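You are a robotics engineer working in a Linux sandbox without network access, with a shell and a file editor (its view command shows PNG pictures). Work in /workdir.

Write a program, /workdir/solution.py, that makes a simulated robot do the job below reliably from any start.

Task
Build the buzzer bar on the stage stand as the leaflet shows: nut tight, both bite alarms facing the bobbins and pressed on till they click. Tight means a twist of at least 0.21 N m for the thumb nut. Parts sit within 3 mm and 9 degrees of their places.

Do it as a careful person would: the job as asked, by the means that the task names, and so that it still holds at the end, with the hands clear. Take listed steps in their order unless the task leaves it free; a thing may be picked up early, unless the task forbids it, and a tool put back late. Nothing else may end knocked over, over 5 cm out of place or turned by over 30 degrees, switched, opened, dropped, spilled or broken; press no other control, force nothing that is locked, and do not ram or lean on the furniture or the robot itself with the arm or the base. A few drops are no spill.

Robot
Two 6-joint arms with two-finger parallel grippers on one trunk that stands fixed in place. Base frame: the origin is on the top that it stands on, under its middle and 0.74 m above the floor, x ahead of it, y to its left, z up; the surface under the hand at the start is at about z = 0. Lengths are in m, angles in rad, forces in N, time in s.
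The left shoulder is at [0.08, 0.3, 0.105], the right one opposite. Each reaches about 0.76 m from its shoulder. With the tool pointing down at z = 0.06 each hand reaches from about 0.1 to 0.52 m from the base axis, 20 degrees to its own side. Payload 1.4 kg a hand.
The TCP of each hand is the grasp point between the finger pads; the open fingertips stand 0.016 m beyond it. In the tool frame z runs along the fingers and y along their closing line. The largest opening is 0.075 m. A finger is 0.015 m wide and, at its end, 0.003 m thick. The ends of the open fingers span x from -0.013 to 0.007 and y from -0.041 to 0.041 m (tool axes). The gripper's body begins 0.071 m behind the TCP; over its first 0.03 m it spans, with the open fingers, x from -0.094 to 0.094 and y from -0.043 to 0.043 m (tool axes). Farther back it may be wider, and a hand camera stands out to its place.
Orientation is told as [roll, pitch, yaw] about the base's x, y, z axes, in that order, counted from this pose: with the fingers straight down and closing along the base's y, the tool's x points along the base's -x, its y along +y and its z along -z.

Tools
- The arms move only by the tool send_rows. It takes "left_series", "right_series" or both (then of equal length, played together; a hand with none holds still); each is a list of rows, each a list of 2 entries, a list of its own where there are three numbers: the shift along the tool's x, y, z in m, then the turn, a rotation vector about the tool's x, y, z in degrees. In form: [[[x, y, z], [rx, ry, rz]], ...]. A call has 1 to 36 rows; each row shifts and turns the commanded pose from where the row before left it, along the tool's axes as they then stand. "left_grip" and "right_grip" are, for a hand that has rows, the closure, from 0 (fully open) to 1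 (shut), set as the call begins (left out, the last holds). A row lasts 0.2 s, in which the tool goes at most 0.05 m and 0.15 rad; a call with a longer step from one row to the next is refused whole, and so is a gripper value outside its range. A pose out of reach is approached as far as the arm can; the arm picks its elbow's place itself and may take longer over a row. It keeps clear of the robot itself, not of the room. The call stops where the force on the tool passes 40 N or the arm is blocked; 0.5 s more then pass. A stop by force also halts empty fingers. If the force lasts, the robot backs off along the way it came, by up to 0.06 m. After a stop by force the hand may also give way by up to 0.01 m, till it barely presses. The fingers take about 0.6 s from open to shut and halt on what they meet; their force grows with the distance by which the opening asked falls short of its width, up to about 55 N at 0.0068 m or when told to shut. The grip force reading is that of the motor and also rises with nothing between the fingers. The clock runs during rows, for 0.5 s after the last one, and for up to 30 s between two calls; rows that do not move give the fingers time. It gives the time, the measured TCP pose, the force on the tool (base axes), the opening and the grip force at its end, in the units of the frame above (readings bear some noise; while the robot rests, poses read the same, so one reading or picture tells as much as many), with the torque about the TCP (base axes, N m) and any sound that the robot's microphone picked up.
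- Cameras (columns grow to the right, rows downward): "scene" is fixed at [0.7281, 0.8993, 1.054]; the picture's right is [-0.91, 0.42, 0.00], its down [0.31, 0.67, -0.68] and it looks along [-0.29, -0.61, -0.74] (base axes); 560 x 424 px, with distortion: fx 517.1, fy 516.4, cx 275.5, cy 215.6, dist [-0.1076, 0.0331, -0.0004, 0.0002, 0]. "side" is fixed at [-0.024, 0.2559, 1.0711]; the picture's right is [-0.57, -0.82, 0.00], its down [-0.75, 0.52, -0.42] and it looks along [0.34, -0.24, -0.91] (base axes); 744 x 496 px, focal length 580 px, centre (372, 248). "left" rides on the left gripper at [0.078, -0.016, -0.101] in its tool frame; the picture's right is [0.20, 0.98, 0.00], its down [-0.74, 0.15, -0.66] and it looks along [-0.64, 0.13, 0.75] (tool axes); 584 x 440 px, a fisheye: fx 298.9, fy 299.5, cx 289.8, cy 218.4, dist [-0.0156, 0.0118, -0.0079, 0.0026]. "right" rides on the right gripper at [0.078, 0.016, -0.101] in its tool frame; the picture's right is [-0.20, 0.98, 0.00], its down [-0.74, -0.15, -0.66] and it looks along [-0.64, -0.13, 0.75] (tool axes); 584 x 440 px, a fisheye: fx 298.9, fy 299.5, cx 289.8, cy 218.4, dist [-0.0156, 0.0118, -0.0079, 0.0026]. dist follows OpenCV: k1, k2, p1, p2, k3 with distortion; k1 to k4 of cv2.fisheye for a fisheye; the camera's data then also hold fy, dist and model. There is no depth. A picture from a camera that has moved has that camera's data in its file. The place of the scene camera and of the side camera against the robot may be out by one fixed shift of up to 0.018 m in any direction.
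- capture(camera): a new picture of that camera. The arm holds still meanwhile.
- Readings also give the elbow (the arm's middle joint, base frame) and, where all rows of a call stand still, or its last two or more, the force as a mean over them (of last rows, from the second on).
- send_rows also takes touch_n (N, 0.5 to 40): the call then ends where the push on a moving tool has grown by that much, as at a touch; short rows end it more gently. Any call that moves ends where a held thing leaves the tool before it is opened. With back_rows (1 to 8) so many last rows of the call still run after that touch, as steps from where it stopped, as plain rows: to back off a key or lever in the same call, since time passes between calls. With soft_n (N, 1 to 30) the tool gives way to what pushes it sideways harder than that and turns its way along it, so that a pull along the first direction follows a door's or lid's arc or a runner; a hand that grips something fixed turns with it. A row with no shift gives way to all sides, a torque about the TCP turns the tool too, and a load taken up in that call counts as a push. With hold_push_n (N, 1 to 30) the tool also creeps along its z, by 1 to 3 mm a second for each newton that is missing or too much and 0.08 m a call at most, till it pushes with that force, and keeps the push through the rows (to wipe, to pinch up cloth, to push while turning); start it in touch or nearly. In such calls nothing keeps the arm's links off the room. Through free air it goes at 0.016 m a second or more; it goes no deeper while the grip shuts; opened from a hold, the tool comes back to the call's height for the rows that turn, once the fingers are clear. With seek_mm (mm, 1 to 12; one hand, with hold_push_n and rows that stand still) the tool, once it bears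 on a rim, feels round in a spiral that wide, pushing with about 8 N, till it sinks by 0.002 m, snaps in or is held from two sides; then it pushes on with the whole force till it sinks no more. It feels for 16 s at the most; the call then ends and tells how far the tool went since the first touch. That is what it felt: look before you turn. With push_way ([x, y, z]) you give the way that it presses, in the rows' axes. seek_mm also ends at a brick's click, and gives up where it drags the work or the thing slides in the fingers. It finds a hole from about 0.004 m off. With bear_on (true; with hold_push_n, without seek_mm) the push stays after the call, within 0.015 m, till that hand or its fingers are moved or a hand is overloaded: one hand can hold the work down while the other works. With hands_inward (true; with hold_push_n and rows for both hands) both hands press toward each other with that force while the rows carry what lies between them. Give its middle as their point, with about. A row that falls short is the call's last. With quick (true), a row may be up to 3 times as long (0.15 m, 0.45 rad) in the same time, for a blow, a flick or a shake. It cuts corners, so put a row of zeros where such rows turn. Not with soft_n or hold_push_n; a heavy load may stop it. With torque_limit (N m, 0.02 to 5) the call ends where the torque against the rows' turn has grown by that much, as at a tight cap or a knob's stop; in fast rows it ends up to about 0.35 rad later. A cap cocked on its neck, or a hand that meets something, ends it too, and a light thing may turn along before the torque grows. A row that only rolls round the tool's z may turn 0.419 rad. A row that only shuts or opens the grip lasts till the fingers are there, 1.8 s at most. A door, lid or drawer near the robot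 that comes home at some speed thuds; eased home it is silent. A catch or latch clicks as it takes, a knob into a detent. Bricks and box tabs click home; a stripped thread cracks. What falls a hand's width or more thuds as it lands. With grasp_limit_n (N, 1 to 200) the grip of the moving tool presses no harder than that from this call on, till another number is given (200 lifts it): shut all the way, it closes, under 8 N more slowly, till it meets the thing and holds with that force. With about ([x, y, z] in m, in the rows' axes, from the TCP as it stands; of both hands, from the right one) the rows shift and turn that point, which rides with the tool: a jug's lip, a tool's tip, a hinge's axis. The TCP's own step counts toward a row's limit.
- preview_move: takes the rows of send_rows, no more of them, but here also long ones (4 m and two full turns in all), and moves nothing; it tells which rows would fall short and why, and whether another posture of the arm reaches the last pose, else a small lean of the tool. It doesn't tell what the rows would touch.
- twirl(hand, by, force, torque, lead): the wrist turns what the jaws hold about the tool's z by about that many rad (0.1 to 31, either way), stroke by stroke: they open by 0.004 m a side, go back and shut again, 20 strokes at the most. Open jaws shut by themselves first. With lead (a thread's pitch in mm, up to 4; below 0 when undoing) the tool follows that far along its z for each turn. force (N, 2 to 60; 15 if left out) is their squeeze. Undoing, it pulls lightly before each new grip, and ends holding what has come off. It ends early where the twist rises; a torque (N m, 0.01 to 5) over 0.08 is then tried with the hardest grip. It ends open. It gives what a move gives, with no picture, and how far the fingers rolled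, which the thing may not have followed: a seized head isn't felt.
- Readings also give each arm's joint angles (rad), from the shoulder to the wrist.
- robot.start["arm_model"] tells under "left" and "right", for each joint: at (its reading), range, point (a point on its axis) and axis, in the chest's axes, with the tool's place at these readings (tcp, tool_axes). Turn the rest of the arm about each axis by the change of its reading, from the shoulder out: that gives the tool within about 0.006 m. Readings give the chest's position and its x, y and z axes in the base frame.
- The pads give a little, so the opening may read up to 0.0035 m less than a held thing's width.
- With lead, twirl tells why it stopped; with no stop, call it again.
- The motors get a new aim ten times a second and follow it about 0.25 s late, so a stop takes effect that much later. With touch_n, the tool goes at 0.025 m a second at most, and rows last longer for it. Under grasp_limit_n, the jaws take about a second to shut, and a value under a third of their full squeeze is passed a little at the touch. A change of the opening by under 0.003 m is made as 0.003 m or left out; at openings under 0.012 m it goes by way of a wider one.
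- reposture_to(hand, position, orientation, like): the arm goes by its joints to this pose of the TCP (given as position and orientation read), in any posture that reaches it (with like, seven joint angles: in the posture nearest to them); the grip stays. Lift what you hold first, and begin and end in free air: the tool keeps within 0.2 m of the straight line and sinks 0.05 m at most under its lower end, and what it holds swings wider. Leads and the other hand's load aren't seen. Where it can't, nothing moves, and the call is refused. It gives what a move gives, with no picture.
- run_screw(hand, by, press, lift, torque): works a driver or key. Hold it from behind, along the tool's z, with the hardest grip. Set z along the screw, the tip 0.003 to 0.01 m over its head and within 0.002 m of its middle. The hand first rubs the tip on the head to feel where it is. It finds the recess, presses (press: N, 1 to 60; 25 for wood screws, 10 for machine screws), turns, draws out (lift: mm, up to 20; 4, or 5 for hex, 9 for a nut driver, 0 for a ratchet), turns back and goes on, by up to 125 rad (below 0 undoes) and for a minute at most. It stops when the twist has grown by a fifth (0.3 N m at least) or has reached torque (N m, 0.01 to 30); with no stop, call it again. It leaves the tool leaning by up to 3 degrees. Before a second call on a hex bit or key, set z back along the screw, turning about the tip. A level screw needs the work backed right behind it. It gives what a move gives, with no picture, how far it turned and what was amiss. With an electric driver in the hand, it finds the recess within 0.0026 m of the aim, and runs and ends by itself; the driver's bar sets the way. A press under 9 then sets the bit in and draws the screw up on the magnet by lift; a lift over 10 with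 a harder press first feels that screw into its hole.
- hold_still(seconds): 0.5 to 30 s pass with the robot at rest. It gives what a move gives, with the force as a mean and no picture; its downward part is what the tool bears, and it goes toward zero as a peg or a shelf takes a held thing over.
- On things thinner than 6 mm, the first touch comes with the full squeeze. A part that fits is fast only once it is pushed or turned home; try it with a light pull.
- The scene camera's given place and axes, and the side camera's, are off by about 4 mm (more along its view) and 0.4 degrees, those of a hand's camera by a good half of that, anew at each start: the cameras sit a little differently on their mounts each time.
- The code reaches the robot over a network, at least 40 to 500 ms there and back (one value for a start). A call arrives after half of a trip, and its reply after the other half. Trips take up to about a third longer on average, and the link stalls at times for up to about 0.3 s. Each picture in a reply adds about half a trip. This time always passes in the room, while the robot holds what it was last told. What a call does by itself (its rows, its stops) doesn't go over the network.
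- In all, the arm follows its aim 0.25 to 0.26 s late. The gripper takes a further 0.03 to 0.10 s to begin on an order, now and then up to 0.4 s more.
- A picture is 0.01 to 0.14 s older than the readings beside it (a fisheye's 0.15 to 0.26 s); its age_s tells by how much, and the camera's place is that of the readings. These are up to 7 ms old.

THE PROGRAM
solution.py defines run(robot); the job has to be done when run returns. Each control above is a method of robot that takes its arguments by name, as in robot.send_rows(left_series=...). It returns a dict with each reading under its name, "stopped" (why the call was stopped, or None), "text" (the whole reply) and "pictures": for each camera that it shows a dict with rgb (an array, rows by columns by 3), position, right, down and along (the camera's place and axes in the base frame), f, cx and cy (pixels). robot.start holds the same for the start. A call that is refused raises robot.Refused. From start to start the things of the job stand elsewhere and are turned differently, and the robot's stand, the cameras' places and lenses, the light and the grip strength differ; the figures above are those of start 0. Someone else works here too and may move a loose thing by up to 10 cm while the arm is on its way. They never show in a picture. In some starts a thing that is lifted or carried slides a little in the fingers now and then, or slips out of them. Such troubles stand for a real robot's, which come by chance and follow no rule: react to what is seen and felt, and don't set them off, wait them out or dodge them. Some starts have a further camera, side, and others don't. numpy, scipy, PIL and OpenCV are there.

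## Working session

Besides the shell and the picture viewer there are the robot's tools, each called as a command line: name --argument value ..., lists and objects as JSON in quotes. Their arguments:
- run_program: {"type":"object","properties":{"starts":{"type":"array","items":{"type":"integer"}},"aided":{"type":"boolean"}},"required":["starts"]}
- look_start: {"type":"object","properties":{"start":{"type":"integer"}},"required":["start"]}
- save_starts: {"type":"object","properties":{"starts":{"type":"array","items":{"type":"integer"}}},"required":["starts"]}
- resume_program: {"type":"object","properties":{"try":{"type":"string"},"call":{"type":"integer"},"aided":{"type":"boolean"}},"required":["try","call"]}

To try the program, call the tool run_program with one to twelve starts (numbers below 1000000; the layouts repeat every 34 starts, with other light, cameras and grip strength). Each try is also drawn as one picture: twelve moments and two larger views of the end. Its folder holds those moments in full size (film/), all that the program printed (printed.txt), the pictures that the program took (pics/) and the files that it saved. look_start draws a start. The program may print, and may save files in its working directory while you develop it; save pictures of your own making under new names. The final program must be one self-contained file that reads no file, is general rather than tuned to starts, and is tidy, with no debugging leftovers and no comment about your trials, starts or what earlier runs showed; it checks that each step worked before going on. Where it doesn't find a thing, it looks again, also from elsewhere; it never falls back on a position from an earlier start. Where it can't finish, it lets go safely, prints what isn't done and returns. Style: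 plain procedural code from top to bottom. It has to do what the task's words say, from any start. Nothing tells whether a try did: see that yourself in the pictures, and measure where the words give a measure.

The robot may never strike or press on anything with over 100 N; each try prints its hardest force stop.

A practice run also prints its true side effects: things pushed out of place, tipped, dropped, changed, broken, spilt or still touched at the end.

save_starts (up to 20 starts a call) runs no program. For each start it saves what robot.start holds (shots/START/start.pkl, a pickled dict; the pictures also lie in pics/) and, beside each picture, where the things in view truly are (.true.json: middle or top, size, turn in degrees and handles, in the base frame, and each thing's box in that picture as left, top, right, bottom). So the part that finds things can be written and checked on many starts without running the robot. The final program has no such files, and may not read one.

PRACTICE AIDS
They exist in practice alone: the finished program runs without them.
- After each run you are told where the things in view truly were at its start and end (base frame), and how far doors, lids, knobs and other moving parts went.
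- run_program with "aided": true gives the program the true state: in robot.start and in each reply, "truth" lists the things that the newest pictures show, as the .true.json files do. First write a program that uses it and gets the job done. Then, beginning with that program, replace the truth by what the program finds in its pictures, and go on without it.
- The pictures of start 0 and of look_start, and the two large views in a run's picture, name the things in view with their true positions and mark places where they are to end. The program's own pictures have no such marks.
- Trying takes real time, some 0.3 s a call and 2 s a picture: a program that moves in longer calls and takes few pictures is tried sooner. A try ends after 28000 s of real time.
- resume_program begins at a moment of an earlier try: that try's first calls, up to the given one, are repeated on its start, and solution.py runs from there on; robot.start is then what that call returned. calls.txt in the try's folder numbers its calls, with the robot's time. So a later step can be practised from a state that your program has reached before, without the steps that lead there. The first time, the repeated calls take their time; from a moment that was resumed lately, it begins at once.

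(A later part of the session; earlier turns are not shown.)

```bash
cd /workdir; cat src/0_head.txt src/a_geom* src/b_solids* src/c_models*
```

```text
"""Builds the buzzer bar on the stage stand: bar, thumb nut, bobbin arms, snag ears, bite alarms, bobbins.

The hand cameras find the things by fitting solid models to the edges in their pictures. One Kalman filter learns
from these fits both where the things are and how far the arms' readings are out. Each part is picked up, set down
and gripped anew where it has to be, lined up over its post while the other hand watches, slid on and checked.
"""
import functools
import itertools
import math

import cv2
import numpy as np
from scipy.ndimage import distance_transform_edt
from scipy.spatial.transform import Rotation

MM = 0.001
DEG = math.pi / 180
HANDS = ("left", "right")
UP = np.array([0.0, 0.0, 1.0])


# ---------------------------------------------------------------- geometry

def shift(x=0.0, y=0.0, z=0.0):
    pose = np.eye(4)
    pose[:3, 3] = x, y, z
    return pose


def turn(axis, angle):
    """Turn about x, y or z (axis 0, 1, 2); an array of angles gives an array of poses."""
    angle = np.asarray(angle, float)
    pose = np.zeros(angle.shape + (4, 4))
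    i, j = (axis + 1) % 3, (axis + 2) % 3
    pose[..., axis, axis] = pose[..., 3, 3] = 1
    pose[..., i, i] = pose[..., j, j] = np.cos(angle)
    pose[..., j, i] = np.sin(angle)
    pose[..., i, j] = -np.sin(angle)
    return pose


def rot_x(angle):
    return turn(0, angle)


def rot_y(angle):
    return turn(1, angle)


def rot_z(angle):
    return turn(2, angle)


def inv(pose):
    out = np.zeros_like(pose)
    out[..., :3, :3] = np.swapaxes(pose[..., :3, :3], -1, -2)
    out[..., :3, 3] = -np.einsum("...ij,...j->...i", out[..., :3, :3], pose[..., :3, 3])
    out[..., 3, 3] = 1
    return out


def carry(pose, points):
    """Points (n, 3) given in a frame, told in the frame that the pose (or poses) is told in."""
    return np.asarray(points) @ np.swapaxes(pose[..., :3, :3], -1, -2) + pose[..., None, :3, 3]


def from_step(step):
    """The pose of a shift (first three numbers) and a rotation vector (last three)."""
    pose = shift(*step[:3])
    pose[:3, :3] = cv2.Rodrigues(np.array(step[3:6], float))[0]
    return pose


def to_step(pose):
    return np.r_[pose[:3, 3], Rotation.from_matrix(pose[:3, :3]).as_rotvec()]


def wrap(angle, period=2 * math.pi):
    return (angle + period / 2) % period - period / 2


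def unit(v):
    return v / (np.linalg.norm(v, axis=-1, keepdims=True) + 1e-12)


def yaw_of(pose):
    return math.atan2(pose[1, 0] - pose[0, 1], pose[0, 0] + pose[1, 1])


def level(x, y, z, yaw):
    return shift(x, y, z) @ rot_z(yaw)


# ---------------------------------------------------------------- the arms

DOWN = np.diag([-1.0, 1.0, -1.0, 1.0])
SIDE = {"left": 1, "right": -1}
SHOULDER_OUT, UPPER_ARM, FOREARM, WRIST, TCP = 0.02, 0.264, (-0.06, 0.245), 0.074, (0.044, 0.0, 0.1663)
JOINT_LOW = np.array([-2.2, -0.75, 0.45, -1.535, -1.45, -2.059])
JOINT_HIGH = np.array([2.2, 2.05, 3.05, 1.535, 1.45, 2.059])


def arm_base(hand):
    return np.array([0.06, 0.3 * SIDE[hand], 0.105])


def joint_frames(hand, q):
    """The frames of the six joints and of the tool, for joint angles of shape (..., 6)."""
    q = np.asarray(q, float)
    offsets = [arm_base(hand), (SHOULDER_OUT, 0, 0), (0, 0, UPPER_ARM), (FOREARM[0], 0, FOREARM[1]),
               (0, 0, WRIST), (0, 0, 0)]
    frames, pose = [], np.eye(4)
    for i, axis in enumerate((2, 1, 1, 1, 0, 2)):
        pose = pose @ shift(*offsets[i]) @ turn(axis, q[..., i])
        frames.append(pose)
    return frames + [pose @ shift(*TCP)]


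def tool_at(hand, q):
    return joint_frames(hand, q)[6]


def joints_for(hand, pose):
    """Joint angles for tool poses (..., 4, 4), and how far they stay from their limits."""
    axes = pose[..., :3, :3]
    wrist = pose[..., :3, 3] - axes @ np.array(TCP) - arm_base(hand)
    swing = np.arctan2(wrist[..., 1], wrist[..., 0])
    axes = rot_z(-swing)[..., :3, :3] @ axes
    pitch = np.arctan2(axes[..., 0, 2], axes[..., 2, 2])
    out = np.hypot(wrist[..., 0], wrist[..., 1]) - SHOULDER_OUT - WRIST * np.sin(pitch)
    up = wrist[..., 2] - WRIST * np.cos(pitch)
    fore = math.hypot(*FOREARM)
    bend = np.arccos(np.clip((out ** 2 + up ** 2 - UPPER_ARM ** 2 - fore ** 2) / (2 * UPPER_ARM * fore), -1, 1))
    shoulder = np.arctan2(out, up) - np.arctan2(fore * np.sin(bend), UPPER_ARM + fore * np.cos(bend))
    elbow = bend - math.atan2(*FOREARM)
    q = np.stack([swing, shoulder, elbow, wrap(pitch - shoulder - elbow), -np.arcsin(np.clip(axes[..., 1, 2], -1, 1)),
                  np.arctan2(axes[..., 1, 0], axes[..., 1, 1])], -1)
    return q, np.minimum(q - JOINT_LOW, JOINT_HIGH - q).min(-1)


def read_pose(reply, hand):
    pose = shift(*reply[hand + "_position"])
    pose[:3, :3] = Rotation.from_euler("xyz", reply[hand + "_orientation"]).as_matrix()
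    return pose @ DOWN


def camera_mount(hand):
    s = SIDE[hand]
    u, _, v = np.linalg.svd(np.array([[0.2 * s, -0.74, -0.644], [0.98, 0.153 * s, 0.132 * s], [0, -0.657, 0.754]]))
    pose = shift(0.078, -0.016 * s, -0.101)
    pose[:3, :3] = u @ v
    return pose


# ---------------------------------------------------------------- solids

PAINTS = ("table", "black", "grey", "steel", "red", "blue", "brass", "lime", "wood", "paper", "hand")
PAINT = {name: number for number, name in enumerate(PAINTS)}
STEEL, RED, BLUE = PAINT["steel"], PAINT["red"], PAINT["blue"]


def rect(x0, x1, y0, y1, z, corner=0.0):
    """A ring of points (mm) round a rectangle, with rounded corners if asked."""
    ring = []
    for k, (x, y) in enumerate(((x1 - corner, y1 - corner), (x0 + corner, y1 - corner),
                                (x0 + corner, y0 + corner), (x1 - corner, y0 + corner))):
        for a in (np.array([0, 0.5, 1]) + k) * math.pi / 2 if corner else [0]:
            ring.append((x + corner * math.cos(a), y + corner * math.sin(a), z))
    return np.array(ring)


def square(x, y, z, width):
    return rect(x - width / 2, x + width / 2, y - width / 2, y + width / 2, z)


def circle(x, y, z, width, count=16):
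    a = np.arange(count) * 2 * math.pi / count
    radius = width / (1 + math.cos(math.pi / count))
    return np.c_[x + radius * np.cos(a), y + radius * np.sin(a), np.full(count, z)]


def face_plane(corners, middle):
    spokes = corners - corners.mean(0)
    normal = unit(np.cross(spokes, np.roll(spokes, -1, 0)).sum(0))
    normal *= np.sign(normal @ (corners.mean(0) - middle))
    return np.r_[normal, (corners @ normal).max()]


def faces_of(rings):
    """The planes of the two ends, and row by row those of the sides, of a solid lofted through rings."""
    middle, count = rings.mean((0, 1)), rings.shape[1]
    sides = [[face_plane(np.array([a[i], a[(i + 1) % count], b[(i + 1) % count], b[i]]), middle) for i in range(count)]
             for a, b in zip(rings, rings[1:])]
    return [face_plane(rings[0], middle), face_plane(rings[-1], middle)], sides


def solid(paint, *rings, hole=None, pose=np.eye(4), edges=True):
    """A convex solid lofted through rings (mm), with a six-sided hull. A hole is a ring drawn on both end faces."""
    rings = np.array(rings, float)
    low, high = rings.min((0, 1)), rings.max((0, 1))
    hull = rings if rings.shape[:2] == (2, 4) else [rect(low[0], high[0], low[1], high[1], z) for z in (low[2], high[2])]
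    rings, hull = carry(pose, rings * MM), carry(pose, np.array(hull) * MM)
    levels, count = rings.shape[:2]
    ends, sides = faces_of(rings)
    lines = []
    for k, i in itertools.product(range(levels), range(count)):
        below, above = ends[0] if k == 0 else sides[k - 1][i], ends[1] if k == levels - 1 else sides[k][i]
        lines.append((rings[k, i], rings[k, (i + 1) % count], below[:3], above[:3], 0))
        if k < levels - 1:
            lines.append((rings[k, i], rings[k + 1, i], sides[k][i - 1][:3], sides[k][i][:3], int(count > 6)))
    if hole is not None:
        for end, ring in zip(ends, rings[[0, -1]]):
            rim = np.c_[hole[:, :2] * MM, np.full(len(hole), ring[0, 2])]
            lines += [(a, b, end[:3], end[:3], 2) for a, b in zip(rim, np.roll(rim, -1, 0))]
    hull_ends, hull_sides = faces_of(hull)
    middle = hull.mean((0, 1))
    return dict(paint=PAINT[paint], points=rings.reshape(-1, 3), planes=np.vstack([ends] + sides),
                lines=lines if edges else [], middle=middle, radius=np.linalg.norm(hull - middle, axis=2).max(),
                corners=hull.reshape(8, 3), walls=np.vstack([hull_ends] + hull_sides))


def block(paint, x0, x1, y0, y1, z0, z1, **more):
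    return solid(paint, rect(x0, x1, y0, y1, z0), rect(x0, x1, y0, y1, z1), **more)


def rod(paint, x, y, z0, z1, width, **more):
    return solid(paint, circle(x, y, z0, width), circle(x, y, z1, width), **more)


def model(solids, spacing=1.5 * MM):
    """Gathers solids into arrays, with sample points along all their edges."""
    shape = {key: np.array([s[key] for s in solids]) for key in ("paint", "middle", "radius", "corners", "walls")}
    points = np.vstack([s["points"] for s in solids])
    centre = (points.min(0) + points.max(0)) / 2
    shape.update(planes=[s["planes"] for s in solids], points=points, centre=centre,
                 size=np.linalg.norm(points - centre, axis=1).max())
    lines = [line + (number,) for number, s in enumerate(solids) for line in s["lines"]]
    if lines:
        a, b, first, second, kind, owner = (np.array(column) for column in zip(*lines))
        length = np.linalg.norm(b - a, axis=1)
        counts = np.maximum(1, np.round(length / spacing)).astype(int)
        line = np.repeat(np.arange(len(lines)), counts)
        share = np.concatenate([(np.arange(n) + 0.5) / n for n in counts])
        shape.update(at=a[line] + (b - a)[line] * share[:, None], way=unit(b - a)[line], first=first[line],
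                     second=second[line], kind=kind[line], owner=owner[line], length=(length / counts)[line])
    return shape


def cast(things, eye, rays):
    """For unit rays from an eye: distance to the first solid, its paint, and which of the (model, pose) pairs it is."""
    depth, paint, which = np.full(len(rays), np.inf), np.zeros(len(rays), int), np.full(len(rays), -1)
    for number, (shape, pose) in enumerate(things):
        origin, ways = (eye - pose[:3, 3]) @ pose[:3, :3], rays @ pose[:3, :3]
        toward = shape["middle"] - origin
        along = ways @ toward.T
        near = ((toward ** 2).sum(1) - np.maximum(along, 0) ** 2) < shape["radius"] ** 2
        for k in np.flatnonzero(near.any(0)):
            some = np.flatnonzero(near[:, k])
            planes = shape["planes"][k]
            slope = ways[some] @ planes[:, :3].T
            reach = (planes[:, 3] - planes[:, :3] @ origin) / np.where(slope == 0, 1e-12, slope)
            enter, leave = np.where(slope < 0, reach, 0).max(1), np.where(slope >= 0, reach, np.inf).min(1)
            hit = (enter > 0) & (enter < leave) & (enter < depth[some])
            depth[some[hit]], paint[some[hit]], which[some[hit]] = enter[hit], shape["paint"][k], number
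    return depth, paint, which


def mirrored(body, eye, rays):
    """The ways in which rays from an eye glance off a (model, pose) pair."""
    depths = [np.minimum(cast([body], eye + nudge, rays)[0], 9) for nudge in np.eye(4, 3) * 1e-6]
    normals = unit(np.array(depths[:3]).T - depths[3][:, None] + 1e-12)
    return rays - 2 * (rays * normals).sum(1, keepdims=True) * normals


# ---------------------------------------------------------------- cameras

def camera_pose(picture):
    u, _, v = np.linalg.svd(np.c_[picture["right"], picture["down"], picture["along"]])
    pose = shift(*picture["position"])
    pose[:3, :3] = u @ v
    return pose


def project(picture, points):
    """Pixels of points that are told in the camera's own frame."""
    x, y, z = points[..., 0], points[..., 1], points[..., 2]
    k = picture.get("dist", np.zeros(5))
    if picture.get("model") == "fisheye":
        off = np.hypot(x, y) + 1e-12
        angle = np.minimum(np.arctan2(off, z), 1.5)
        scale = angle * (1 + sum(k[i] * angle ** (2 * i + 2) for i in range(4))) / off
        a, b = x * scale, y * scale
    else:
        a, b = np.clip(x / np.maximum(z, 1e-6), -1.2, 1.2), np.clip(y / np.maximum(z, 1e-6), -1.2, 1.2)
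        r2 = a * a + b * b
        scale = 1 + r2 * (k[0] + r2 * (k[1] + r2 * k[4]))
        a, b = (a * scale + 2 * k[2] * a * b + k[3] * (r2 + 2 * a * a),
                b * scale + k[2] * (r2 + 2 * b * b) + 2 * k[3] * a * b)
    return np.stack([picture["f"] * a + picture["cx"], picture.get("fy", picture["f"]) * b + picture["cy"]], -1)


def rays_of(picture, pixels):
    """Unit rays, in the camera's own frame, through pixels."""
    focal = np.array([picture["f"], picture.get("fy", picture["f"])])
    flat = (pixels - [picture["cx"], picture["cy"]]) / focal
    for _ in range(4):
        if picture.get("model") == "fisheye":
            angle = np.linalg.norm(flat, axis=-1, keepdims=True) + 1e-9
            rays = np.concatenate([flat * np.sin(angle) / angle, np.cos(angle)], -1)
        else:
            rays = unit(np.concatenate([flat, np.ones_like(flat[..., :1])], -1))
        flat = flat + (pixels - project(picture, rays)) / focal
    return rays


def sample(image, pixels):
    """Values of an image at pixels of any shape (..., 2)."""
    flat = pixels.reshape(-1, 2).astype(np.float32)
    grid = np.vstack([flat, np.zeros((-len(flat) % 512, 2), np.float32)]).reshape(-1, 512, 2)
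    values = cv2.remap(image, grid, None, cv2.INTER_LINEAR, borderMode=cv2.BORDER_REPLICATE)
    return values.reshape((-1,) + image.shape[2:])[:len(flat)].reshape(pixels.shape[:-1] + image.shape[2:])


# ---------------------------------------------------------------- the things of the job
# Measures in mm. Seen from the front of the finished set, x runs to the right, y to the back and z up.

def stand_solids():
    washers = [rod("steel", 44 * i, 31.5 * j, 7.5, 8.4, 17.7) for i in (-1, 1) for j in (-1, 1)]
    return [block("black", -54.3, 54.3, -41.7, 41.7, 0, 7.5), *washers,
            solid("steel", circle(0, 0, 7.5, 34), circle(0, 0, 13.4, 34), circle(0, 0, 17.5, 22)),
            rod("steel", 0, 0, 17.5, 55.4, 21.8), rod("steel", 0, 0, 55.4, 61.5, 27),
            solid("steel", square(0, 0, 61.5, 11.9), square(0, 0, 71.4, 11.9), square(0, 0, 74.3, 8)),
            rod("steel", 0, 0, 74.3, 91, 7.7)]


def bar_solids():
    solids = [block("black", -14.3, 14.3, -14.3, 14.3, 0, 12.8, hole=square(0, 0, 0, 12.4))]
    for s in (-1, 1):
        a, b = np.array([13 * s, 1.8]), np.array([85 * s, -36])
        across = unit((b - a)[::-1] * [-1, 1]) * 6.4
        ring = np.array([a - across, b - across, b + across, a + across])
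        solids += [solid("black", np.c_[ring, [0] * 4], np.c_[ring, [12.8] * 4]), rod("black", 85 * s, -30, 0, 13, 29),
                   solid("steel", *(square(85 * s, -30, z, width) for z, width in ((13, 9.8), (40.5, 9.8), (43.6, 6))))]
    return solids


def arm_solids():
    return [block("steel", -12.7, 12.7, -12.7, 12.7, 0.2, 7.5, hole=square(0, 0, 0, 11.1)),
            block("steel", -4.7, 4.7, -50.5, -12, 0.8, 6.2), solid("steel", circle(0, -58, 1, 19), circle(0, -58, 7.7, 17.9)),
            rod("steel", 0, -58, 7.7, 27.2, 4.1)]


def ears_solids():
    rods = [part for x in (-18, 18) for part in (rod("grey", x, 24, 6.6, 112, 5.2), rod("lime", x, 24, 112, 119.3, 6.7))]
    return [block("black", -12.7, 12.7, -12.7, 14.5, 0, 6.8, hole=square(0, 0, 0, 10.9)),
            block("black", -23.5, 23.5, 13.6, 29.7, 0, 6.6), *rods]


def alarm_solids(colour):
    horns = [solid("grey", rect(*sorted((4.1 * s, 21 * s)), -11.4, 11.4, 62.5),
                   rect(*sorted((14.9 * s, 20 * s)), -11.4, 11.4, 85.5)) for s in (-1, 1)]
    body = solid("grey", rect(-18.5, 18.5, -11.5, 11.5, 13.6, 1.5), rect(-20.7, 20.7, -13.7, 13.7, 16.4, 2.9),
                 rect(-20.7, 20.7, -13.7, 13.7, 62.5, 2.9))
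    knobs = [rod("steel", x, 45, 13.7, 19.5, 10, pose=rot_x(math.pi / 2), edges=False) for x in (-10, 10)]
    return [block(colour, -10.7, 10.7, -10.7, 10.7, 0, 13.6, hole=square(0, 0, 0, 11)), body, *horns, *knobs]


def bobbin_solids(colour):
    return [rod("steel", 0, 0, 0, 4.5, 19.4), rod(colour, 0, 0, 4.5, 22.6, 19),
            rod("steel", 0, 0, 22.6, 26.6, 19.4, hole=circle(0, 0, 0, 5.6, 10))]


def nut_solids():
    return [rod("brass", 0, 0, 0.2, 11.6, 29.1, hole=circle(0, 0, 0, 8.5, 10))]


def peg_solids():
    return [block("wood", -34.6, 34.6, -34.6, 34.6, 0, 11), rod("wood", 0, 0, 11, 22.6, 7)]


def leaflet_solids():
    return [block("paper", -210, 210, 0, 3, 0, 305, pose=shift(0, -0.0965, 0.002) @ rot_x(-30 * DEG)),
            solid("paper", rect(-170, 170, -80, 96, 0), rect(-170, 170, 15, 20, 180), edges=False),
            block("paper", -210, 210, -92, 96, 0, 1.5, edges=False)]


WALL = model([block("table", -900, 900, 105, 200, 0, 900, edges=False)])


# ---------------------------------------------------------------- the robot's shape

OPEN = 0.075
# Cuts through a finger: z, the span in x, and the thickness. The first set encloses it, the second traces its tip.
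FINGER_CUTS = ((16, -7, 6.5, 3.4), (-4, -23, 7, 6.5), (-35, -46, 9, 15), (-48, -66, 9, 20), (-56, -100, 9, 24),
               (-69, -100, 9, 24))
TIP_CUTS = ((16, -5.2, 5.4, 3.3), (3.7, -16.3, 4.7, 5.0), (-30, -38.7, 9.7, 10.3))


def finger_solids(cuts, side, inner=0.0):
    rings = [[(x1, side * inner, z), (x1, side * (inner + thick), z), (x0, side * (inner + thick), z), (x0, side * inner, z)]
             for z, x0, x1, thick in cuts]
    return [solid("hand", a, b) for a, b in zip(rings, rings[1:])]


def palm_solids(hand):
    camera = camera_mount(hand)
    return [block("hand", -92, 7, -45, 45, -95, -62), rod("hand", -44, 0, -150, -95, 62),
            block("hand", -16, 16, -16, 16, -34, -2, pose=camera),
            solid("hand", *([(x, y + j, z + k) for j, k in ((-7, -7), (7, -7), (7, 7), (-7, 7))]
                            for x, y, z in ((-15, 0, -125), (80, -16 * SIDE[hand], -118))))]


def pillar(radius, z0, z1):
    """An eight-sided pillar, made of blocks."""
    return [block("hand", -radius, radius, -0.42 * radius, 0.42 * radius, z0, z1, pose=rot_z(k * math.pi / 4), edges=False)
            for k in range(4)]


FINGERS = {side: model(finger_solids(FINGER_CUTS, side)) for side in (-1, 1)}
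OPEN_TIPS = model(finger_solids(TIP_CUTS, -1, 37.8) + finger_solids(TIP_CUTS, 1, 37.8))
PALMS = {hand: model(palm_solids(hand)) for hand in HANDS}
LINKS = [model([block("hand", *size, edges=False) for size in sizes]) for sizes in (
    [(-35, 55, -45, 45, -50, 35)],
    [(-30, 30, -33, 33, -20, 215), (-34, 34, -45, 45, 215, 298)],
    [(-90, 30, -33, 33, -32, 40), (-88, -32, -30, 30, 40, 190), (-92, -28, -40, 40, 190, 278)],
    [(-90, 30, -33, 33, 20, 106)],
    [(-36, 36, -32, 32, -32, 20)])]
TRUNK = model(pillar(55, 0, 48) + pillar(46, 48, 112) + [rod("hand", 0, 0, 112, 900, 60, edges=False)])
MOUNT = model([block("hand", -46, 46, -48, 48, 0, 66, edges=False), block("hand", -54, 56, -106, 106, 0, 6, edges=False)])
SHOULDER = model(pillar(60, 55, 305))


def hand_bodies(hand, tool, opening):
    return [(FINGERS[side], tool @ shift(0, side * opening / 2, 0)) for side in (-1, 1)] + [(PALMS[hand], tool)]


# ---------------------------------------------------------------- the set as the leaflet shows it

def lying(shape, x, y):
    """The pose in which a shape rests on the table, tilted by some degrees about x, then y."""
    tilt = rot_y(y * DEG) @ rot_x(x * DEG)
    return shift(0, 0, -carry(tilt, shape["points"])[:, 2].min()) @ tilt


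def kind(solids, clear, tilts=(), steady=1, toppled=(), turns=1, spacing=1.5 * MM, slack=(0.0, 0.0, 0.006), least=45):
    """A sort of thing: its shape, the share of its edges that shows in a clear sight of it, the ways it usually lies,
    how many of them need no prop, the ways it lies after a fall (degrees about x, then y), how many turns about z
    leave it the same, by what shift, turn and share of its distance a fit of it may be out, and the least length
    of edges (pixels) that tells it from the background."""
    shape = model(solids, spacing)
    rests = [lying(shape, *tilt) for tilt in (*tilts, *toppled)]
    return dict(shape=shape, clear=clear, steady=steady, usual=1 + len(tilts), rests=[np.eye(4)] + rests,
                turns=turns, slack=slack, least=least)


ALARM_TILTS = ((81, 0), (97, 0), (68, 0))
ALARM_FALLS = ((-90, 0), (0, 90), (0, -90), (180, 0))
EARS_FALLS = ((-91, 0), (106, 0), (97, 68), (97, -68), (180, 89), (180, -89))
ARM_FALLS = ((91, 86), (91, -86), (168, 70), (168, -70), (-164, 0))
KINDS = {
    "leaflet": kind(leaflet_solids(), 0.88, spacing=8 * MM),
    "stand": kind(stand_solids(), 0.73, turns=2),
    "bar": kind(bar_solids(), 0.7),
    "ears": kind(ears_solids(), 0.84, toppled=EARS_FALLS),
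    "red alarm": kind(alarm_solids("red"), 0.73, ALARM_TILTS, 2, ALARM_FALLS),
    "blue alarm": kind(alarm_solids("blue"), 0.73, ALARM_TILTS, 2, ALARM_FALLS),
    "peg block": kind(peg_solids(), 0.68, turns=4, slack=(4 * MM, 4 * DEG, 0.02)),
    "nut": kind(nut_solids(), 0.85, toppled=[(90, 0)], turns=24, slack=(0.0, 0.0, 0.012)),
    "red bobbin": kind(bobbin_solids("red"), 0.7, toppled=[(90, 0)], turns=24, slack=(0.0, DEG, 0.018)),
    "blue bobbin": kind(bobbin_solids("blue"), 0.7, toppled=[(90, 0)], turns=24, slack=(0.0, DEG, 0.018)),
    "arm": kind(arm_solids(), 0.57, toppled=ARM_FALLS, slack=(0.2 * MM, 0.7 * DEG, 0.025), least=130),
}
PAIRS = ("peg block", "ears", "arm")
```

```bash
cd /workdir; cat src/d_edges* src/e_world*
```

```text
# ---------------------------------------------------------------- fitting a model to a picture

# Each paint against the table's colour: lightness, blueness and greenness, and how much they vary.
PAINT_TONE = np.array([[1.0, 0.0, 0.0], [0.2, 0.1, 0.0], [0.5, 0.3, 0.0], [1.0, 0.35, 0.0], [0.55, -0.7, -0.4],
                       [0.9, 1.3, -0.1], [0.7, -0.7, 0.25], [1.1, -0.3, 0.6], [1.45, 0.05, 0.05], [1.9, 0.7, 0.0],
                       [0.45, 0.25, 0.0]])
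PAINT_SPREAD = np.array([[0.2, 0.05, 0.03], [0.1, 0.1, 0.03], [0.2, 0.15, 0.03], [0.7, 0.25, 0.05], [0.3, 0.3, 0.15],
                         [0.5, 0.5, 0.15], [0.5, 0.3, 0.1], [0.5, 0.4, 0.2], [0.2, 0.1, 0.06], [0.7, 0.4, 0.1],
                         [0.25, 0.15, 0.03]])
CHANNEL_GAIN = np.array([1.0, 1.3, 2.0], np.float32)


def pixel_rays(picture, step):
    rows, columns = picture["rgb"].shape[:2]
    grid = np.stack(np.meshgrid(np.arange(0, columns, step), np.arange(0, rows, step)), -1) + (step - 1) / 2
    return rays_of(picture, grid)


def make_view(picture, camera, blockers):
    """A picture's colours against the table's, and for each pixel how far the robot lets it see."""
    rows, columns = picture["rgb"].shape[:2]
    rays = pixel_rays(picture, 4)
    ways = rays.reshape(-1, 3) @ camera[:3, :3].T
    free = np.minimum(cast(blockers, camera[:3, 3], ways)[0], 9).reshape(rays.shape[:2]).astype(np.float32)
    if picture.get("model") == "fisheye":
        free[rays[..., 2] < math.cos(1.0)] = 0
    small = cv2.resize(picture["rgb"], free.shape[::-1], interpolation=cv2.INTER_AREA).reshape(-1, 3).astype(np.float32)
    ground = camera[:2, 3] + ways[:, :2] * (camera[2, 3] / np.maximum(-ways[:, 2], 1e-3))[:, None]
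    red, green, blue = small.T
    woody = (free.ravel() > 8) & (red > 1.1 * green) & (green > 1.08 * blue) & (blue > 0.33 * red) & (red > 30)
    near = woody & (np.linalg.norm(ground - [0.33, 0.08], axis=1) < 0.45)
    chosen = small[near] if near.sum() > 300 else small[woody] if woody.sum() > 50 else np.array([[130.0, 95.0, 65.0]])
    bright = chosen.sum(1)
    table = np.median(chosen / bright[:, None], axis=0) * np.median(bright)
    mix = np.array([[1, 1, 1], [-3, 0, 3], [-1.5, 3, -1.5]]) / 3 / table
    tone = cv2.transform(picture["rgb"].astype(np.float32), mix.astype(np.float32))
    free = cv2.resize(cv2.erode(free, np.ones((3, 3))), None, fx=4, fy=4, interpolation=cv2.INTER_NEAREST)
    free = np.ascontiguousarray(free[:rows, :columns])
    free[:3] = free[-3:] = free[:, :3] = free[:, -3:] = 0
    return dict(picture=picture, tone=tone, free=free, blurred={})


def blurred(view, scale):
    scale = 0.7 * 1.5 ** round(math.log(max(scale, 0.7) / 0.7, 1.5))
    if scale not in view["blurred"]:
        view["blurred"][scale] = cv2.GaussianBlur(view["tone"], (0, 0), scale)
    return view["blurred"][scale]


def outline(view, shape, pose, others, most):
    """The edge samples that a model at this pose (in the camera's frame) should show, and what they should look like."""
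    picture, axes = view["picture"], pose[:3, :3]
    at = carry(pose, shape["at"])
    first, second = (((shape[key] @ axes.T) * at).sum(1) < 0 for key in ("first", "second"))
    keep = np.flatnonzero(np.where(shape["kind"] == 1, first != second, first | second))
    pixel = project(picture, at[keep])
    along = (project(picture, at[keep] + 1e-4 * shape["way"][keep] @ axes.T) - pixel) / 1e-4
    length = np.linalg.norm(along, axis=1) * shape["length"][keep]
    stride = max(length.sum() / (2.5 * most), 2.0)
    some = np.flatnonzero(np.diff(np.floor(np.cumsum(length) / stride), prepend=0) > 0)
    keep, pixel, across = keep[some], pixel[some], unit(along[some])[:, ::-1] * [1, -1]
    span = np.maximum(length[some], stride)
    distance = np.linalg.norm(at[keep], axis=1)
    rays = rays_of(picture, np.vstack([pixel, pixel - 1.5 * across, pixel + 1.5 * across]))
    depth, paint, which = (a.reshape(3, -1) for a in cast([(shape, pose)] + others, np.zeros(3), rays))
    hidden = (depth[0] < distance - 2 * MM) | ((depth[1:] < distance - 6 * MM) & (which[1:] > 0)).any(0)
    same, own = paint[1] == paint[2], shape["paint"][shape["owner"][keep]]
    thin = (which[1:] != 0).all(0)
    step = np.abs(np.minimum(depth[1], 9) - np.minimum(depth[2], 9)) > 3 * MM
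    weight = np.where(same, np.where(own == PAINT["steel"], np.where(step, 0.5, 0.35), 0.15), 1.0)
    weight[same & np.isin(own, [PAINT["black"], PAINT["hand"]])] = 0
    dull = np.isin(paint[1:], [PAINT["black"], PAINT["grey"], PAINT["hand"]]).all(0)
    weight[dull & ~same] = 0.3
    weight[shape["kind"][keep] == 2] = 0.4
    shown = ~hidden & ~thin & (weight > 0)
    contrast = PAINT_TONE[paint[2]] - PAINT_TONE[paint[1]]
    sure = np.abs(contrast) > np.hypot(PAINT_SPREAD[paint[1]], PAINT_SPREAD[paint[2]])
    sign = np.where(sure, np.sign(contrast), 0)
    loose = np.where(sure, 0, np.where(sure[:, 1:].any(1, keepdims=True), [0.45, 0.3, 0.3], [0.8, 0.6, 0.3]))
    fields = dict(index=keep, at=shape["at"][keep], across=across, weight=weight, span=span,
                  sign=(sign * CHANNEL_GAIN).astype(np.float32), loose=(loose * CHANNEL_GAIN).astype(np.float32))
    covered = hidden & (which[0] > 0) & (weight > 0)
    return dict({key: value[shown] for key, value in fields.items()}, bare=shown.sum() / (shown.sum() + covered.sum() + 1e-9))


def edge_strength(before, after, sign, loose):
    change = after - before
    wanted = np.maximum(change * sign, 0) + np.abs(change) * loose
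    return np.sqrt((wanted * wanted).sum(-1)) / (0.35 + 0.5 * np.abs(before[..., 0] + after[..., 0]))


def moved(pose, steps):
    """Poses after small steps (n, 6): a shift, and a turn about the pose's origin, both in the outer frame's axes."""
    poses = np.tile(pose, (len(steps), 1, 1))
    poses[:, :3, :3] = Rotation.from_rotvec(steps[:, 3:]).as_matrix() @ pose[:3, :3]
    poses[:, :3, 3] += steps[:, :3]
    return poses


def pixel_slopes(picture, pose, points):
    """Pixels of a model's points and their derivatives (n, 2, 6) by a small step of the pose."""
    at = carry(pose, points)
    pixel = project(picture, at)
    by_shift = np.stack([(project(picture, at + 1e-5 * e) - pixel) / 1e-5 for e in np.eye(3)], -1)
    return pixel, np.concatenate([by_shift, np.cross((at - pose[:3, 3])[:, None], by_shift)], -1)


def root_of(cov):
    values, vectors = np.linalg.eigh(cov)
    return vectors * np.sqrt(np.maximum(values, 1e-14))


def rate_poses(view, marks, poses, scale):
    """How well the picture's edges agree with the marks at each pose, from 0 to 1."""
    at = carry(poses, marks["at"]).astype(np.float32)
    pixel = project(view["picture"], at)
    image, reach = blurred(view, 0.6 * scale), marks["across"] * max(scale, 1.3)
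    strength = edge_strength(sample(image, pixel - reach), sample(image, pixel + reach), marks["sign"], marks["loose"])
    seen = sample(view["free"], pixel) > np.linalg.norm(at, axis=-1)
    return np.where(seen, strength ** 2 / (strength ** 2 + 0.22 ** 2), 0.35) @ marks["weight"] / marks["weight"].sum()


def search_steps(view, marks, pose, root, rng):
    """The few best steps, in units of the prior's root, found from coarse to fine."""
    slopes = pixel_slopes(view["picture"], pose, marks["at"])[1] @ root
    values, vectors = np.linalg.eigh(np.einsum("nij,nik->jk", slopes, slopes) / len(slopes))
    spread = np.sqrt(np.maximum(values, 1e-9))
    if spread.max() < 1.5:
        return [np.zeros(6)]
    size = np.ptp(project(view["picture"], carry(pose, marks["at"])), axis=0).max()
    scale = float(np.clip(spread.max() / 2.5, 1.5, np.clip(size / 14, 2, 7)))
    count = int(np.clip(8 * np.prod(np.maximum(1, 2 * spread / scale)), 150, 3000))
    tries = np.vstack([np.zeros(6), rng.normal(size=(count, 6)) * 1.3]) * np.where(spread > 0.4 * scale, 1, 0.2)
    while True:
        marks_won = rate_poses(view, marks, moved(pose, tries @ (root @ vectors).T), scale) - 0.004 * (tries ** 2).sum(1)
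        best = []
        for k in np.argsort(-marks_won)[:200]:
            if len(best) < (6 if scale > 3 else 3) and all(np.linalg.norm((tries[k] - b) * spread) > 1.7 * scale for b in best):
                best.append(tries[k])
        if scale < 1.6:
            return [vectors @ b for b in best]
        reach = 1 / np.sqrt(1 + (spread / (0.7 * scale)) ** 2)
        tries = np.vstack([best] + [b + rng.normal(size=(70, 6)) * reach for b in best])
        scale = max(1.5, scale / 1.5)


def find_edges(view, marks, pose, reach):
    """For each mark: the places (pixels along its normal) and strengths of the edges near it, and its slopes."""
    pixel, slopes = pixel_slopes(view["picture"], pose, marks["at"])
    across = marks["across"]
    places = np.arange(-reach - 1, reach + 1.25, 0.5)
    line = pixel[:, None] + places[:, None] * across[:, None]
    sideways = across[:, None, ::-1] * [1.3, -1.3]
    profile = sum(sample(blurred(view, 0.7), line + k * sideways) for k in (-1, 0, 1)) / 3
    before, after, sign, loose = profile[:, :-4], profile[:, 4:], marks["sign"][:, None], marks["loose"][:, None]
    strength = edge_strength(before, after, sign, loose)
    steep = strength * (0.35 + 0.5 * np.abs(before[..., 0] + after[..., 0]))
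    a, b, c = steep[:, :-2], steep[:, 1:-1], steep[:, 2:]
    peak = (b > a) & (b >= c)
    places = places[3:-3] + np.where(peak, 0.25 * (a - c) / np.minimum(a - 2 * b + c, -1e-9), 0)
    distance = np.linalg.norm(carry(pose, marks["at"]), axis=1)
    seen = sample(view["free"], pixel) > distance
    return places, np.where(peak, strength[:, 1:-1], 0), np.einsum("ni,nij->nj", across, slopes), seen


def match_edges(places, strengths, expected, width):
    """Where each mark's edge most likely lies, and how surely."""
    power = strengths ** 2 / (strengths ** 2 + 0.25 ** 2) * np.maximum(strengths - 0.04, 0)
    odds = power * np.exp(-0.5 * ((places - expected[:, None]) / width) ** 2)
    total = odds.sum(1) + 1e-12
    return (odds * places).sum(1) / total, total / (total + 0.012)


def polish(view, shape, pose, others, root, step):
    """Refines a step on the edges; tells the share of the edges found and what they say about the step."""
    for reach, widths in ((6, (2.5, 1.8, 1.3, 1.0)), (4, (1.2, 0.9, 0.8, 0.8))):
        now = moved(pose, (root @ step)[None])[0]
        marks = outline(view, shape, now, others, 350)
        if len(marks["at"]) < 8:
            return None
        places, strengths, slopes, seen = find_edges(view, marks, now, reach)
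        slopes, start = slopes @ root, step
        worth = marks["weight"] * seen * np.minimum(marks["span"], 10)
        for width in widths:
            found, sure = match_edges(places, strengths, slopes @ (step - start), width)
            weights = worth * sure / 10 / 0.6 ** 2
            facts = slopes.T @ (slopes * weights[:, None])
            pull = slopes.T @ (weights * (found + slopes @ start))
            step = np.linalg.solve(facts + np.eye(6), pull)
    if worth.sum() < 12:
        return None
    share = worth @ sure / worth.sum()
    whole = marks["weight"] @ np.minimum(marks["span"], 10)
    return dict(step=step, facts=facts, pull=pull, share=share, length=worth.sum(), seen=worth.sum() / whole, bare=marks["bare"],
                merit=(share - 0.5) * math.sqrt(worth.sum() / whole) - 0.004 * step @ step,
                pose=moved(pose, (root @ step)[None])[0])


def fit_model(view, shape, pose, others, root, rng):
    """The best fit of a model near a pose in the camera's frame; the root tells how far it may be off."""
    marks = outline(view, shape, pose, others, 90)
    if len(marks["at"]) < 8:
        return None
    fits = [polish(view, shape, pose, others, root, step) for step in search_steps(view, marks, pose, root, rng)]
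    return max((fit for fit in fits if fit), key=lambda fit: fit["merit"], default=None)


# ---------------------------------------------------------------- telling paints apart

# Each paint's log lightness, blueness and greenness against the table near it, and how much they vary.
PAINT_HUE = np.array([[-0.05, 0.0, 0.0], [-1.9, 0.1, -0.02], [-1.0, 0.2, -0.02], [-0.25, 0.26, -0.04], [-0.9, -1.1, -0.5],
                      [-0.8, 1.1, -0.28], [-0.85, -0.87, 0.23], [0.0, -0.25, 0.45], [0.3, 0.02, 0.02], [0.6, 0.41, -0.07]])
PAINT_RANGE = np.array([[0.16, 0.05, 0.018], [0.65, 0.25, 0.06], [0.6, 0.22, 0.045], [0.55, 0.17, 0.035], [0.7, 0.45, 0.18],
                        [0.7, 0.4, 0.11], [0.45, 0.25, 0.08], [0.45, 0.22, 0.12], [0.13, 0.06, 0.018], [0.4, 0.09, 0.025]])


def evidence(view):
    """For each paint, how strongly each pixel speaks for it (up to 1) or against it (down to -1)."""
    if "evidence" not in view:
        tone = blurred(view, 0.7)
        light = np.maximum(tone[..., 0], 0.02)
        hue = [np.log(light), tone[..., 1] / (light + 0.1), tone[..., 2] / (light + 0.1)]
        woody = np.float32((np.abs(hue[1]) < 0.1) & (np.abs(hue[0] + 0.3) < 0.9))
        small = [cv2.resize(a, None, fx=0.125, fy=0.125, interpolation=cv2.INTER_AREA) for a in (hue[0] * woody, woody)]
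        ground = cv2.GaussianBlur(small[0], (0, 0), 6) / (cv2.GaussianBlur(small[1], (0, 0), 6) + 0.02)
        hue[0] = hue[0] - cv2.resize(ground, light.shape[::-1])
        odds = np.array([-sum(2.5 * np.log1p(((a - m) / (2 * s)) ** 2) + math.log(s) for a, m, s in zip(hue, mean.tolist(), spread.tolist()))
                         for mean, spread in zip(PAINT_HUE, PAINT_RANGE)])
        odds[0] = np.maximum(odds[0], odds[PAINT["wood"]] - 2)
        odds[STEEL] = np.maximum(odds[STEEL], odds[PAINT["paper"]] - 1)
        rival = np.maximum(odds[0], odds.max(0) - 3)
        view["evidence"] = np.clip((odds - rival) / 2, -1, 1)
        view["evidence"][0] = np.clip((odds[0] - odds[1:].max(0)) / 2, -1, 1)
    return view["evidence"]


def agreement(view, shape, pose, others, up=None):
    """How well the colours agree, from -1 to 1, where a model at this pose (in the camera's frame) would show:
    over all of it, and on the paints that tell it from its like. Given the way up, steel that mirrors the table hardly counts."""
    corners = project(view["picture"], carry(pose, shape["points"]))
    low, high = np.maximum(corners.min(0), 0), np.minimum(corners.max(0), np.array(view["free"].shape[::-1]) - 1)
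    pixels = np.stack(np.meshgrid(*np.linspace(low, high, 48).T), -1).reshape(-1, 2)
    depth, paint, which = cast([(shape, pose)] + others, np.zeros(3), rays_of(view["picture"], pixels))
    shown = (which == 0) & (sample(view["free"], pixels) > depth)
    if shown.sum() < 12:
        return 0.0, 0.0
    columns, rows = np.round(pixels[shown]).astype(int).T
    marks, paint = evidence(view)[:, rows, columns], paint[shown]
    weights = np.bincount(paint)[paint] ** -0.5
    if up is not None:
        weights[(paint == STEEL) & (mirrored((shape, pose), np.zeros(3), rays_of(view["picture"], pixels[shown])) @ up < 0)] *= 0.05
    side = 1.0 * (paint == RED) - (paint == BLUE)
    colour = side @ (np.maximum(marks[RED], 0) - np.maximum(marks[BLUE], 0)) / (np.abs(side).sum() + 10)
    return weights @ marks[paint, np.arange(len(paint))] / weights.sum(), colour


def facing(view, pose, others):
    """How strongly the bright knobs and letters bear out (up to 1) or deny (down to -1) that an alarm at this pose
    (in the camera's frame) is the right way round."""
    toward = unit(carry(pose, [[0, 0, 0.04]])[0]) @ pose[:3, 1]
    at = carry(pose, np.stack(np.meshgrid(np.arange(-16, 17), -13.7 * np.sign(toward), np.arange(22, 57)), -1)[0] * MM)
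    pixels, distance = project(view["picture"], at), np.linalg.norm(at, axis=-1)
    free = np.minimum(sample(view["free"], pixels), cast(others, np.zeros(3), unit(at).reshape(-1, 3))[0].reshape(distance.shape))
    if abs(toward) < 0.3 or distance.mean() > 0.4 or (free > distance)[3:-3, 4:-4].mean() < 0.9:
        return 0.0
    face = np.log(sample(blurred(view, 0.7), pixels)[..., 0] + 0.08)
    bright = cv2.morphologyEx(face, cv2.MORPH_TOPHAT, np.ones((13, 13)))[4:-4, 5:-5]
    return toward * np.clip((min(np.percentile(half, 90) for half in np.split(bright, [12])) - 0.3) / 0.2, -1, 1)


# ---------------------------------------------------------------- what is known: one Kalman filter for arms and things
# An arm's errors: joint offsets, its base, its tool, its camera, a wobble that changes as it moves, and sag.

OFFSET, BASE, TOOL, LENS, WOBBLE, SAG = (slice(k, k + 6) for k in range(0, 36, 6))
WOBBLE_SPREAD = np.r_[[0.6 * MM] * 3, [0.15 * DEG] * 3]
ARM_SPREAD = np.r_[np.array([0.7, 1.0, 1.0, 4.0, 3.0, 2.0]) * DEG, np.array([14, 14, 9]) * MM, [0.6 * DEG] * 3,
                   [1.5 * MM] * 3, [0.4 * DEG] * 3, [2.5 * MM] * 3, [0.5 * DEG] * 3, WOBBLE_SPREAD,
                   np.array([0.001, 0.3, 0.3, 0.5, 0.5, 0.001]) * DEG]
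TIME_ALLOWED = 2700


def new_world(robot):
    names = [name for name in KINDS for _ in range(2 if name in PAIRS else 1)] + ["nut"]
    size = len(ARM_SPREAD)
    things = [dict(KINDS[name], name=name, holder=None, seat=None, last=0, failures=[], fallen=False,
                   at=slice(2 * size + 6 * k, 2 * size + 6 * k + 6)) for k, name in enumerate(names)]
    arms = {}
    for k, hand in enumerate(HANDS):
        read = read_pose(robot.start, hand)
        arms[hand] = dict(hand=hand, error=np.zeros(size), at=slice(k * size, (k + 1) * size), aim=read, read=read,
                          q=joints_for(hand, read)[0], opening=robot.start[hand + "_grip_width"], load=None,
                          offset=np.zeros(6), studied=False, mount=inv(read) @ camera_pose(robot.start["pictures"][hand]))
    world = dict(robot=robot, rng=np.random.default_rng(1), arms=arms, things=things[:-1], probe=things[-1],
                 reply=robot.start, looks=0, clicked=False, leniency=0.0)
    forget(world)
    return world


def forget(world):
    """Forgets all that was seen. What was learnt of the arms' errors stays, as a first guess only."""
    for thing in world["things"] + [world["probe"]]:
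        thing.update(pose=None, sure=False, sights=0, hint=None, facing=0.0)
    for arm in world["arms"].values():
        arm["checks"] = 0
    world["cov"] = np.diag(np.r_[ARM_SPREAD, ARM_SPREAD, np.zeros(6 * len(world["things"]) + 6)] ** 2)


def overdue(world):
    return world["reply"]["t"] > TIME_ALLOWED


def named(world, name):
    return [thing for thing in world["things"] if thing["name"] == name]


def partner(world, arm):
    return next(other for other in world["arms"].values() if other is not arm)


def true_joints(q, error):
    lean = np.cumsum(q[..., 1:4], -1)
    loads = np.stack([0 * q[..., 0], np.sin(lean[..., 0]), np.sin(lean[..., 1]), np.sin(lean[..., 2]),
                      np.sin(q[..., 4]), 0 * q[..., 0]], -1)
    return q + error[OFFSET] + error[SAG] * loads


def true_ends(hand, error):
    """What the errors put before and after the arm's own kinematics."""
    base = shift(*arm_base(hand))
    return base @ from_step(error[BASE]) @ inv(base), from_step(error[TOOL] + error[WOBBLE])


def frames_of(arm, q, error=None):
    """Where the links and the tool truly are when the joints read q."""
    error = arm["error"] if error is None else error
    before, after = true_ends(arm["hand"], error)
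    frames = [before @ frame for frame in joint_frames(arm["hand"], true_joints(q, error))]
    return frames[:6] + [frames[6] @ after]


def tool_of(arm, error=None):
    return frames_of(arm, arm["q"], error)[6]


def lens_of(arm, error=None):
    return arm["mount"] @ from_step((arm["error"] if error is None else error)[LENS])


def camera_of(arm, error=None):
    return tool_of(arm, error) @ lens_of(arm, error)


def joints_to(arm, tools):
    """The joint readings that truly put the tool at these poses, and how far they stay from their limits."""
    before, after = true_ends(arm["hand"], arm["error"])
    q = wanted = joints_for(arm["hand"], inv(before) @ tools @ inv(after))[0]
    for _ in range(2):
        q = q + wanted - true_joints(q, arm["error"])
    return q, np.minimum(q - JOINT_LOW, JOINT_HIGH - q).min(-1)


def pose_of(world, thing):
    return tool_of(world["arms"][thing["holder"]]) @ thing["pose"] if thing["holder"] else thing["pose"]


def adjoint(pose):
    """Turns a small step told in a pose's own frame into the same motion told in the outer frame."""
    axes = pose[:3, :3]
    return np.block([[axes, np.cross(pose[:3, 3], axes.T).T], [np.zeros((3, 3)), axes]])


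def arm_twist(world, arm, frame_of):
    """How a frame on an arm moves (6 rows) with each of the filter's numbers."""
    twist, back = np.zeros((6, len(world["cov"]))), inv(frame_of(arm))
    change = np.array([frame_of(arm, arm["error"] + 1e-6 * e) @ back for e in np.eye(len(ARM_SPREAD))]) / 1e-6
    twist[:, arm["at"]] = np.c_[change[:, :3, 3], change[:, 2, 1], change[:, 0, 2], change[:, 1, 0]].T
    return twist


def twist_of(world, thing):
    twist = np.zeros((6, len(world["cov"])))
    if thing["holder"]:
        twist = arm_twist(world, world["arms"][thing["holder"]], tool_of)
    twist[:, thing["at"]] = adjoint(pose_of(world, thing))
    return twist


def put(world, thing, pose, spread, axes, follows=None, holder=None):
    """Sets a thing's pose, in the room or in a hand. It shares the doubt of what it follows, and has a spread
    of its own along and about the axes of a given frame."""
    cov, at = world["cov"], thing["at"]
    rows = np.zeros((6, len(cov))) if follows is None else adjoint(inv(pose)) @ follows
    shared = rows @ cov
    cov[at], cov[:, at] = shared, shared.T
    cov[at, at] = shared @ rows.T
    thing.update(pose=pose, holder=holder, sure=True)
    loosen(world, thing, spread, axes)


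def loosen(world, thing, spread, axes):
    root = adjoint(inv(thing["pose"]) @ axes) * spread
    root[5] *= thing["turns"] < 8
    world["cov"][thing["at"], thing["at"]] += root @ root.T


def reframe(world, thing, change):
    """Tells a thing's pose by another frame on it, as where it is taken for one of its twins."""
    cov, at, rows = world["cov"], thing["at"], adjoint(inv(change))
    cov[at] = rows @ cov[at]
    cov[:, at] = cov[:, at] @ rows.T
    thing["pose"] = thing["pose"] @ change


def learn(world, rows, facts, pull):
    """The filter's update, from what was learnt about some combinations (rows) of its numbers."""
    cov = world["cov"]
    shared = cov @ rows.T
    gain = shared @ np.linalg.inv(np.eye(len(rows)) + facts @ rows @ shared)
    change = gain @ pull
    cov -= gain @ facts @ shared.T
    cov[:] = (cov + cov.T) / 2
    for arm in world["arms"].values():
        arm["error"] = arm["error"] + change[arm["at"]]
    for thing in world["things"] + [world["probe"]]:
        if thing["pose"] is not None:
            thing["pose"] = thing["pose"] @ from_step(change[thing["at"]])


def note_pose(world, arm, read):
    """Takes in a new reading of the tool's pose. The farther the arm went, the less is left of its old wobble."""
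    q = joints_for(arm["hand"], read)[0]
    travel = np.abs(q - arm["q"]).max()
    keep = math.exp(-travel / 0.4 - min(travel / 0.03, 0.15))
    at = np.arange(len(world["cov"]))[arm["at"]][WOBBLE]
    world["cov"][at] *= keep
    world["cov"][:, at] *= keep
    world["cov"][at, at] += (1 - keep ** 2) * WOBBLE_SPREAD ** 2
    arm["error"][WOBBLE] *= keep
    arm.update(read=read, q=q)


def mount_of(arm):
    """The place on the table under an arm's shoulder."""
    return shift(*arm_base(arm["hand"])[:2] + arm["error"][BASE][:2])


def fixtures(world):
    """The arms' mounts, and the trunk that stands between them."""
    drift = np.mean([arm["error"][BASE][:2] for arm in world["arms"].values()], axis=0)
    return [(TRUNK, shift(*drift))] + [(MOUNT, mount_of(arm)) for arm in world["arms"].values()]


def arm_bodies(arm, q=None, opening=None):
    frames = frames_of(arm, arm["q"] if q is None else q)
    return list(zip(LINKS, frames)) + hand_bodies(arm["hand"], frames[6], arm["opening"] if opening is None else opening)
```

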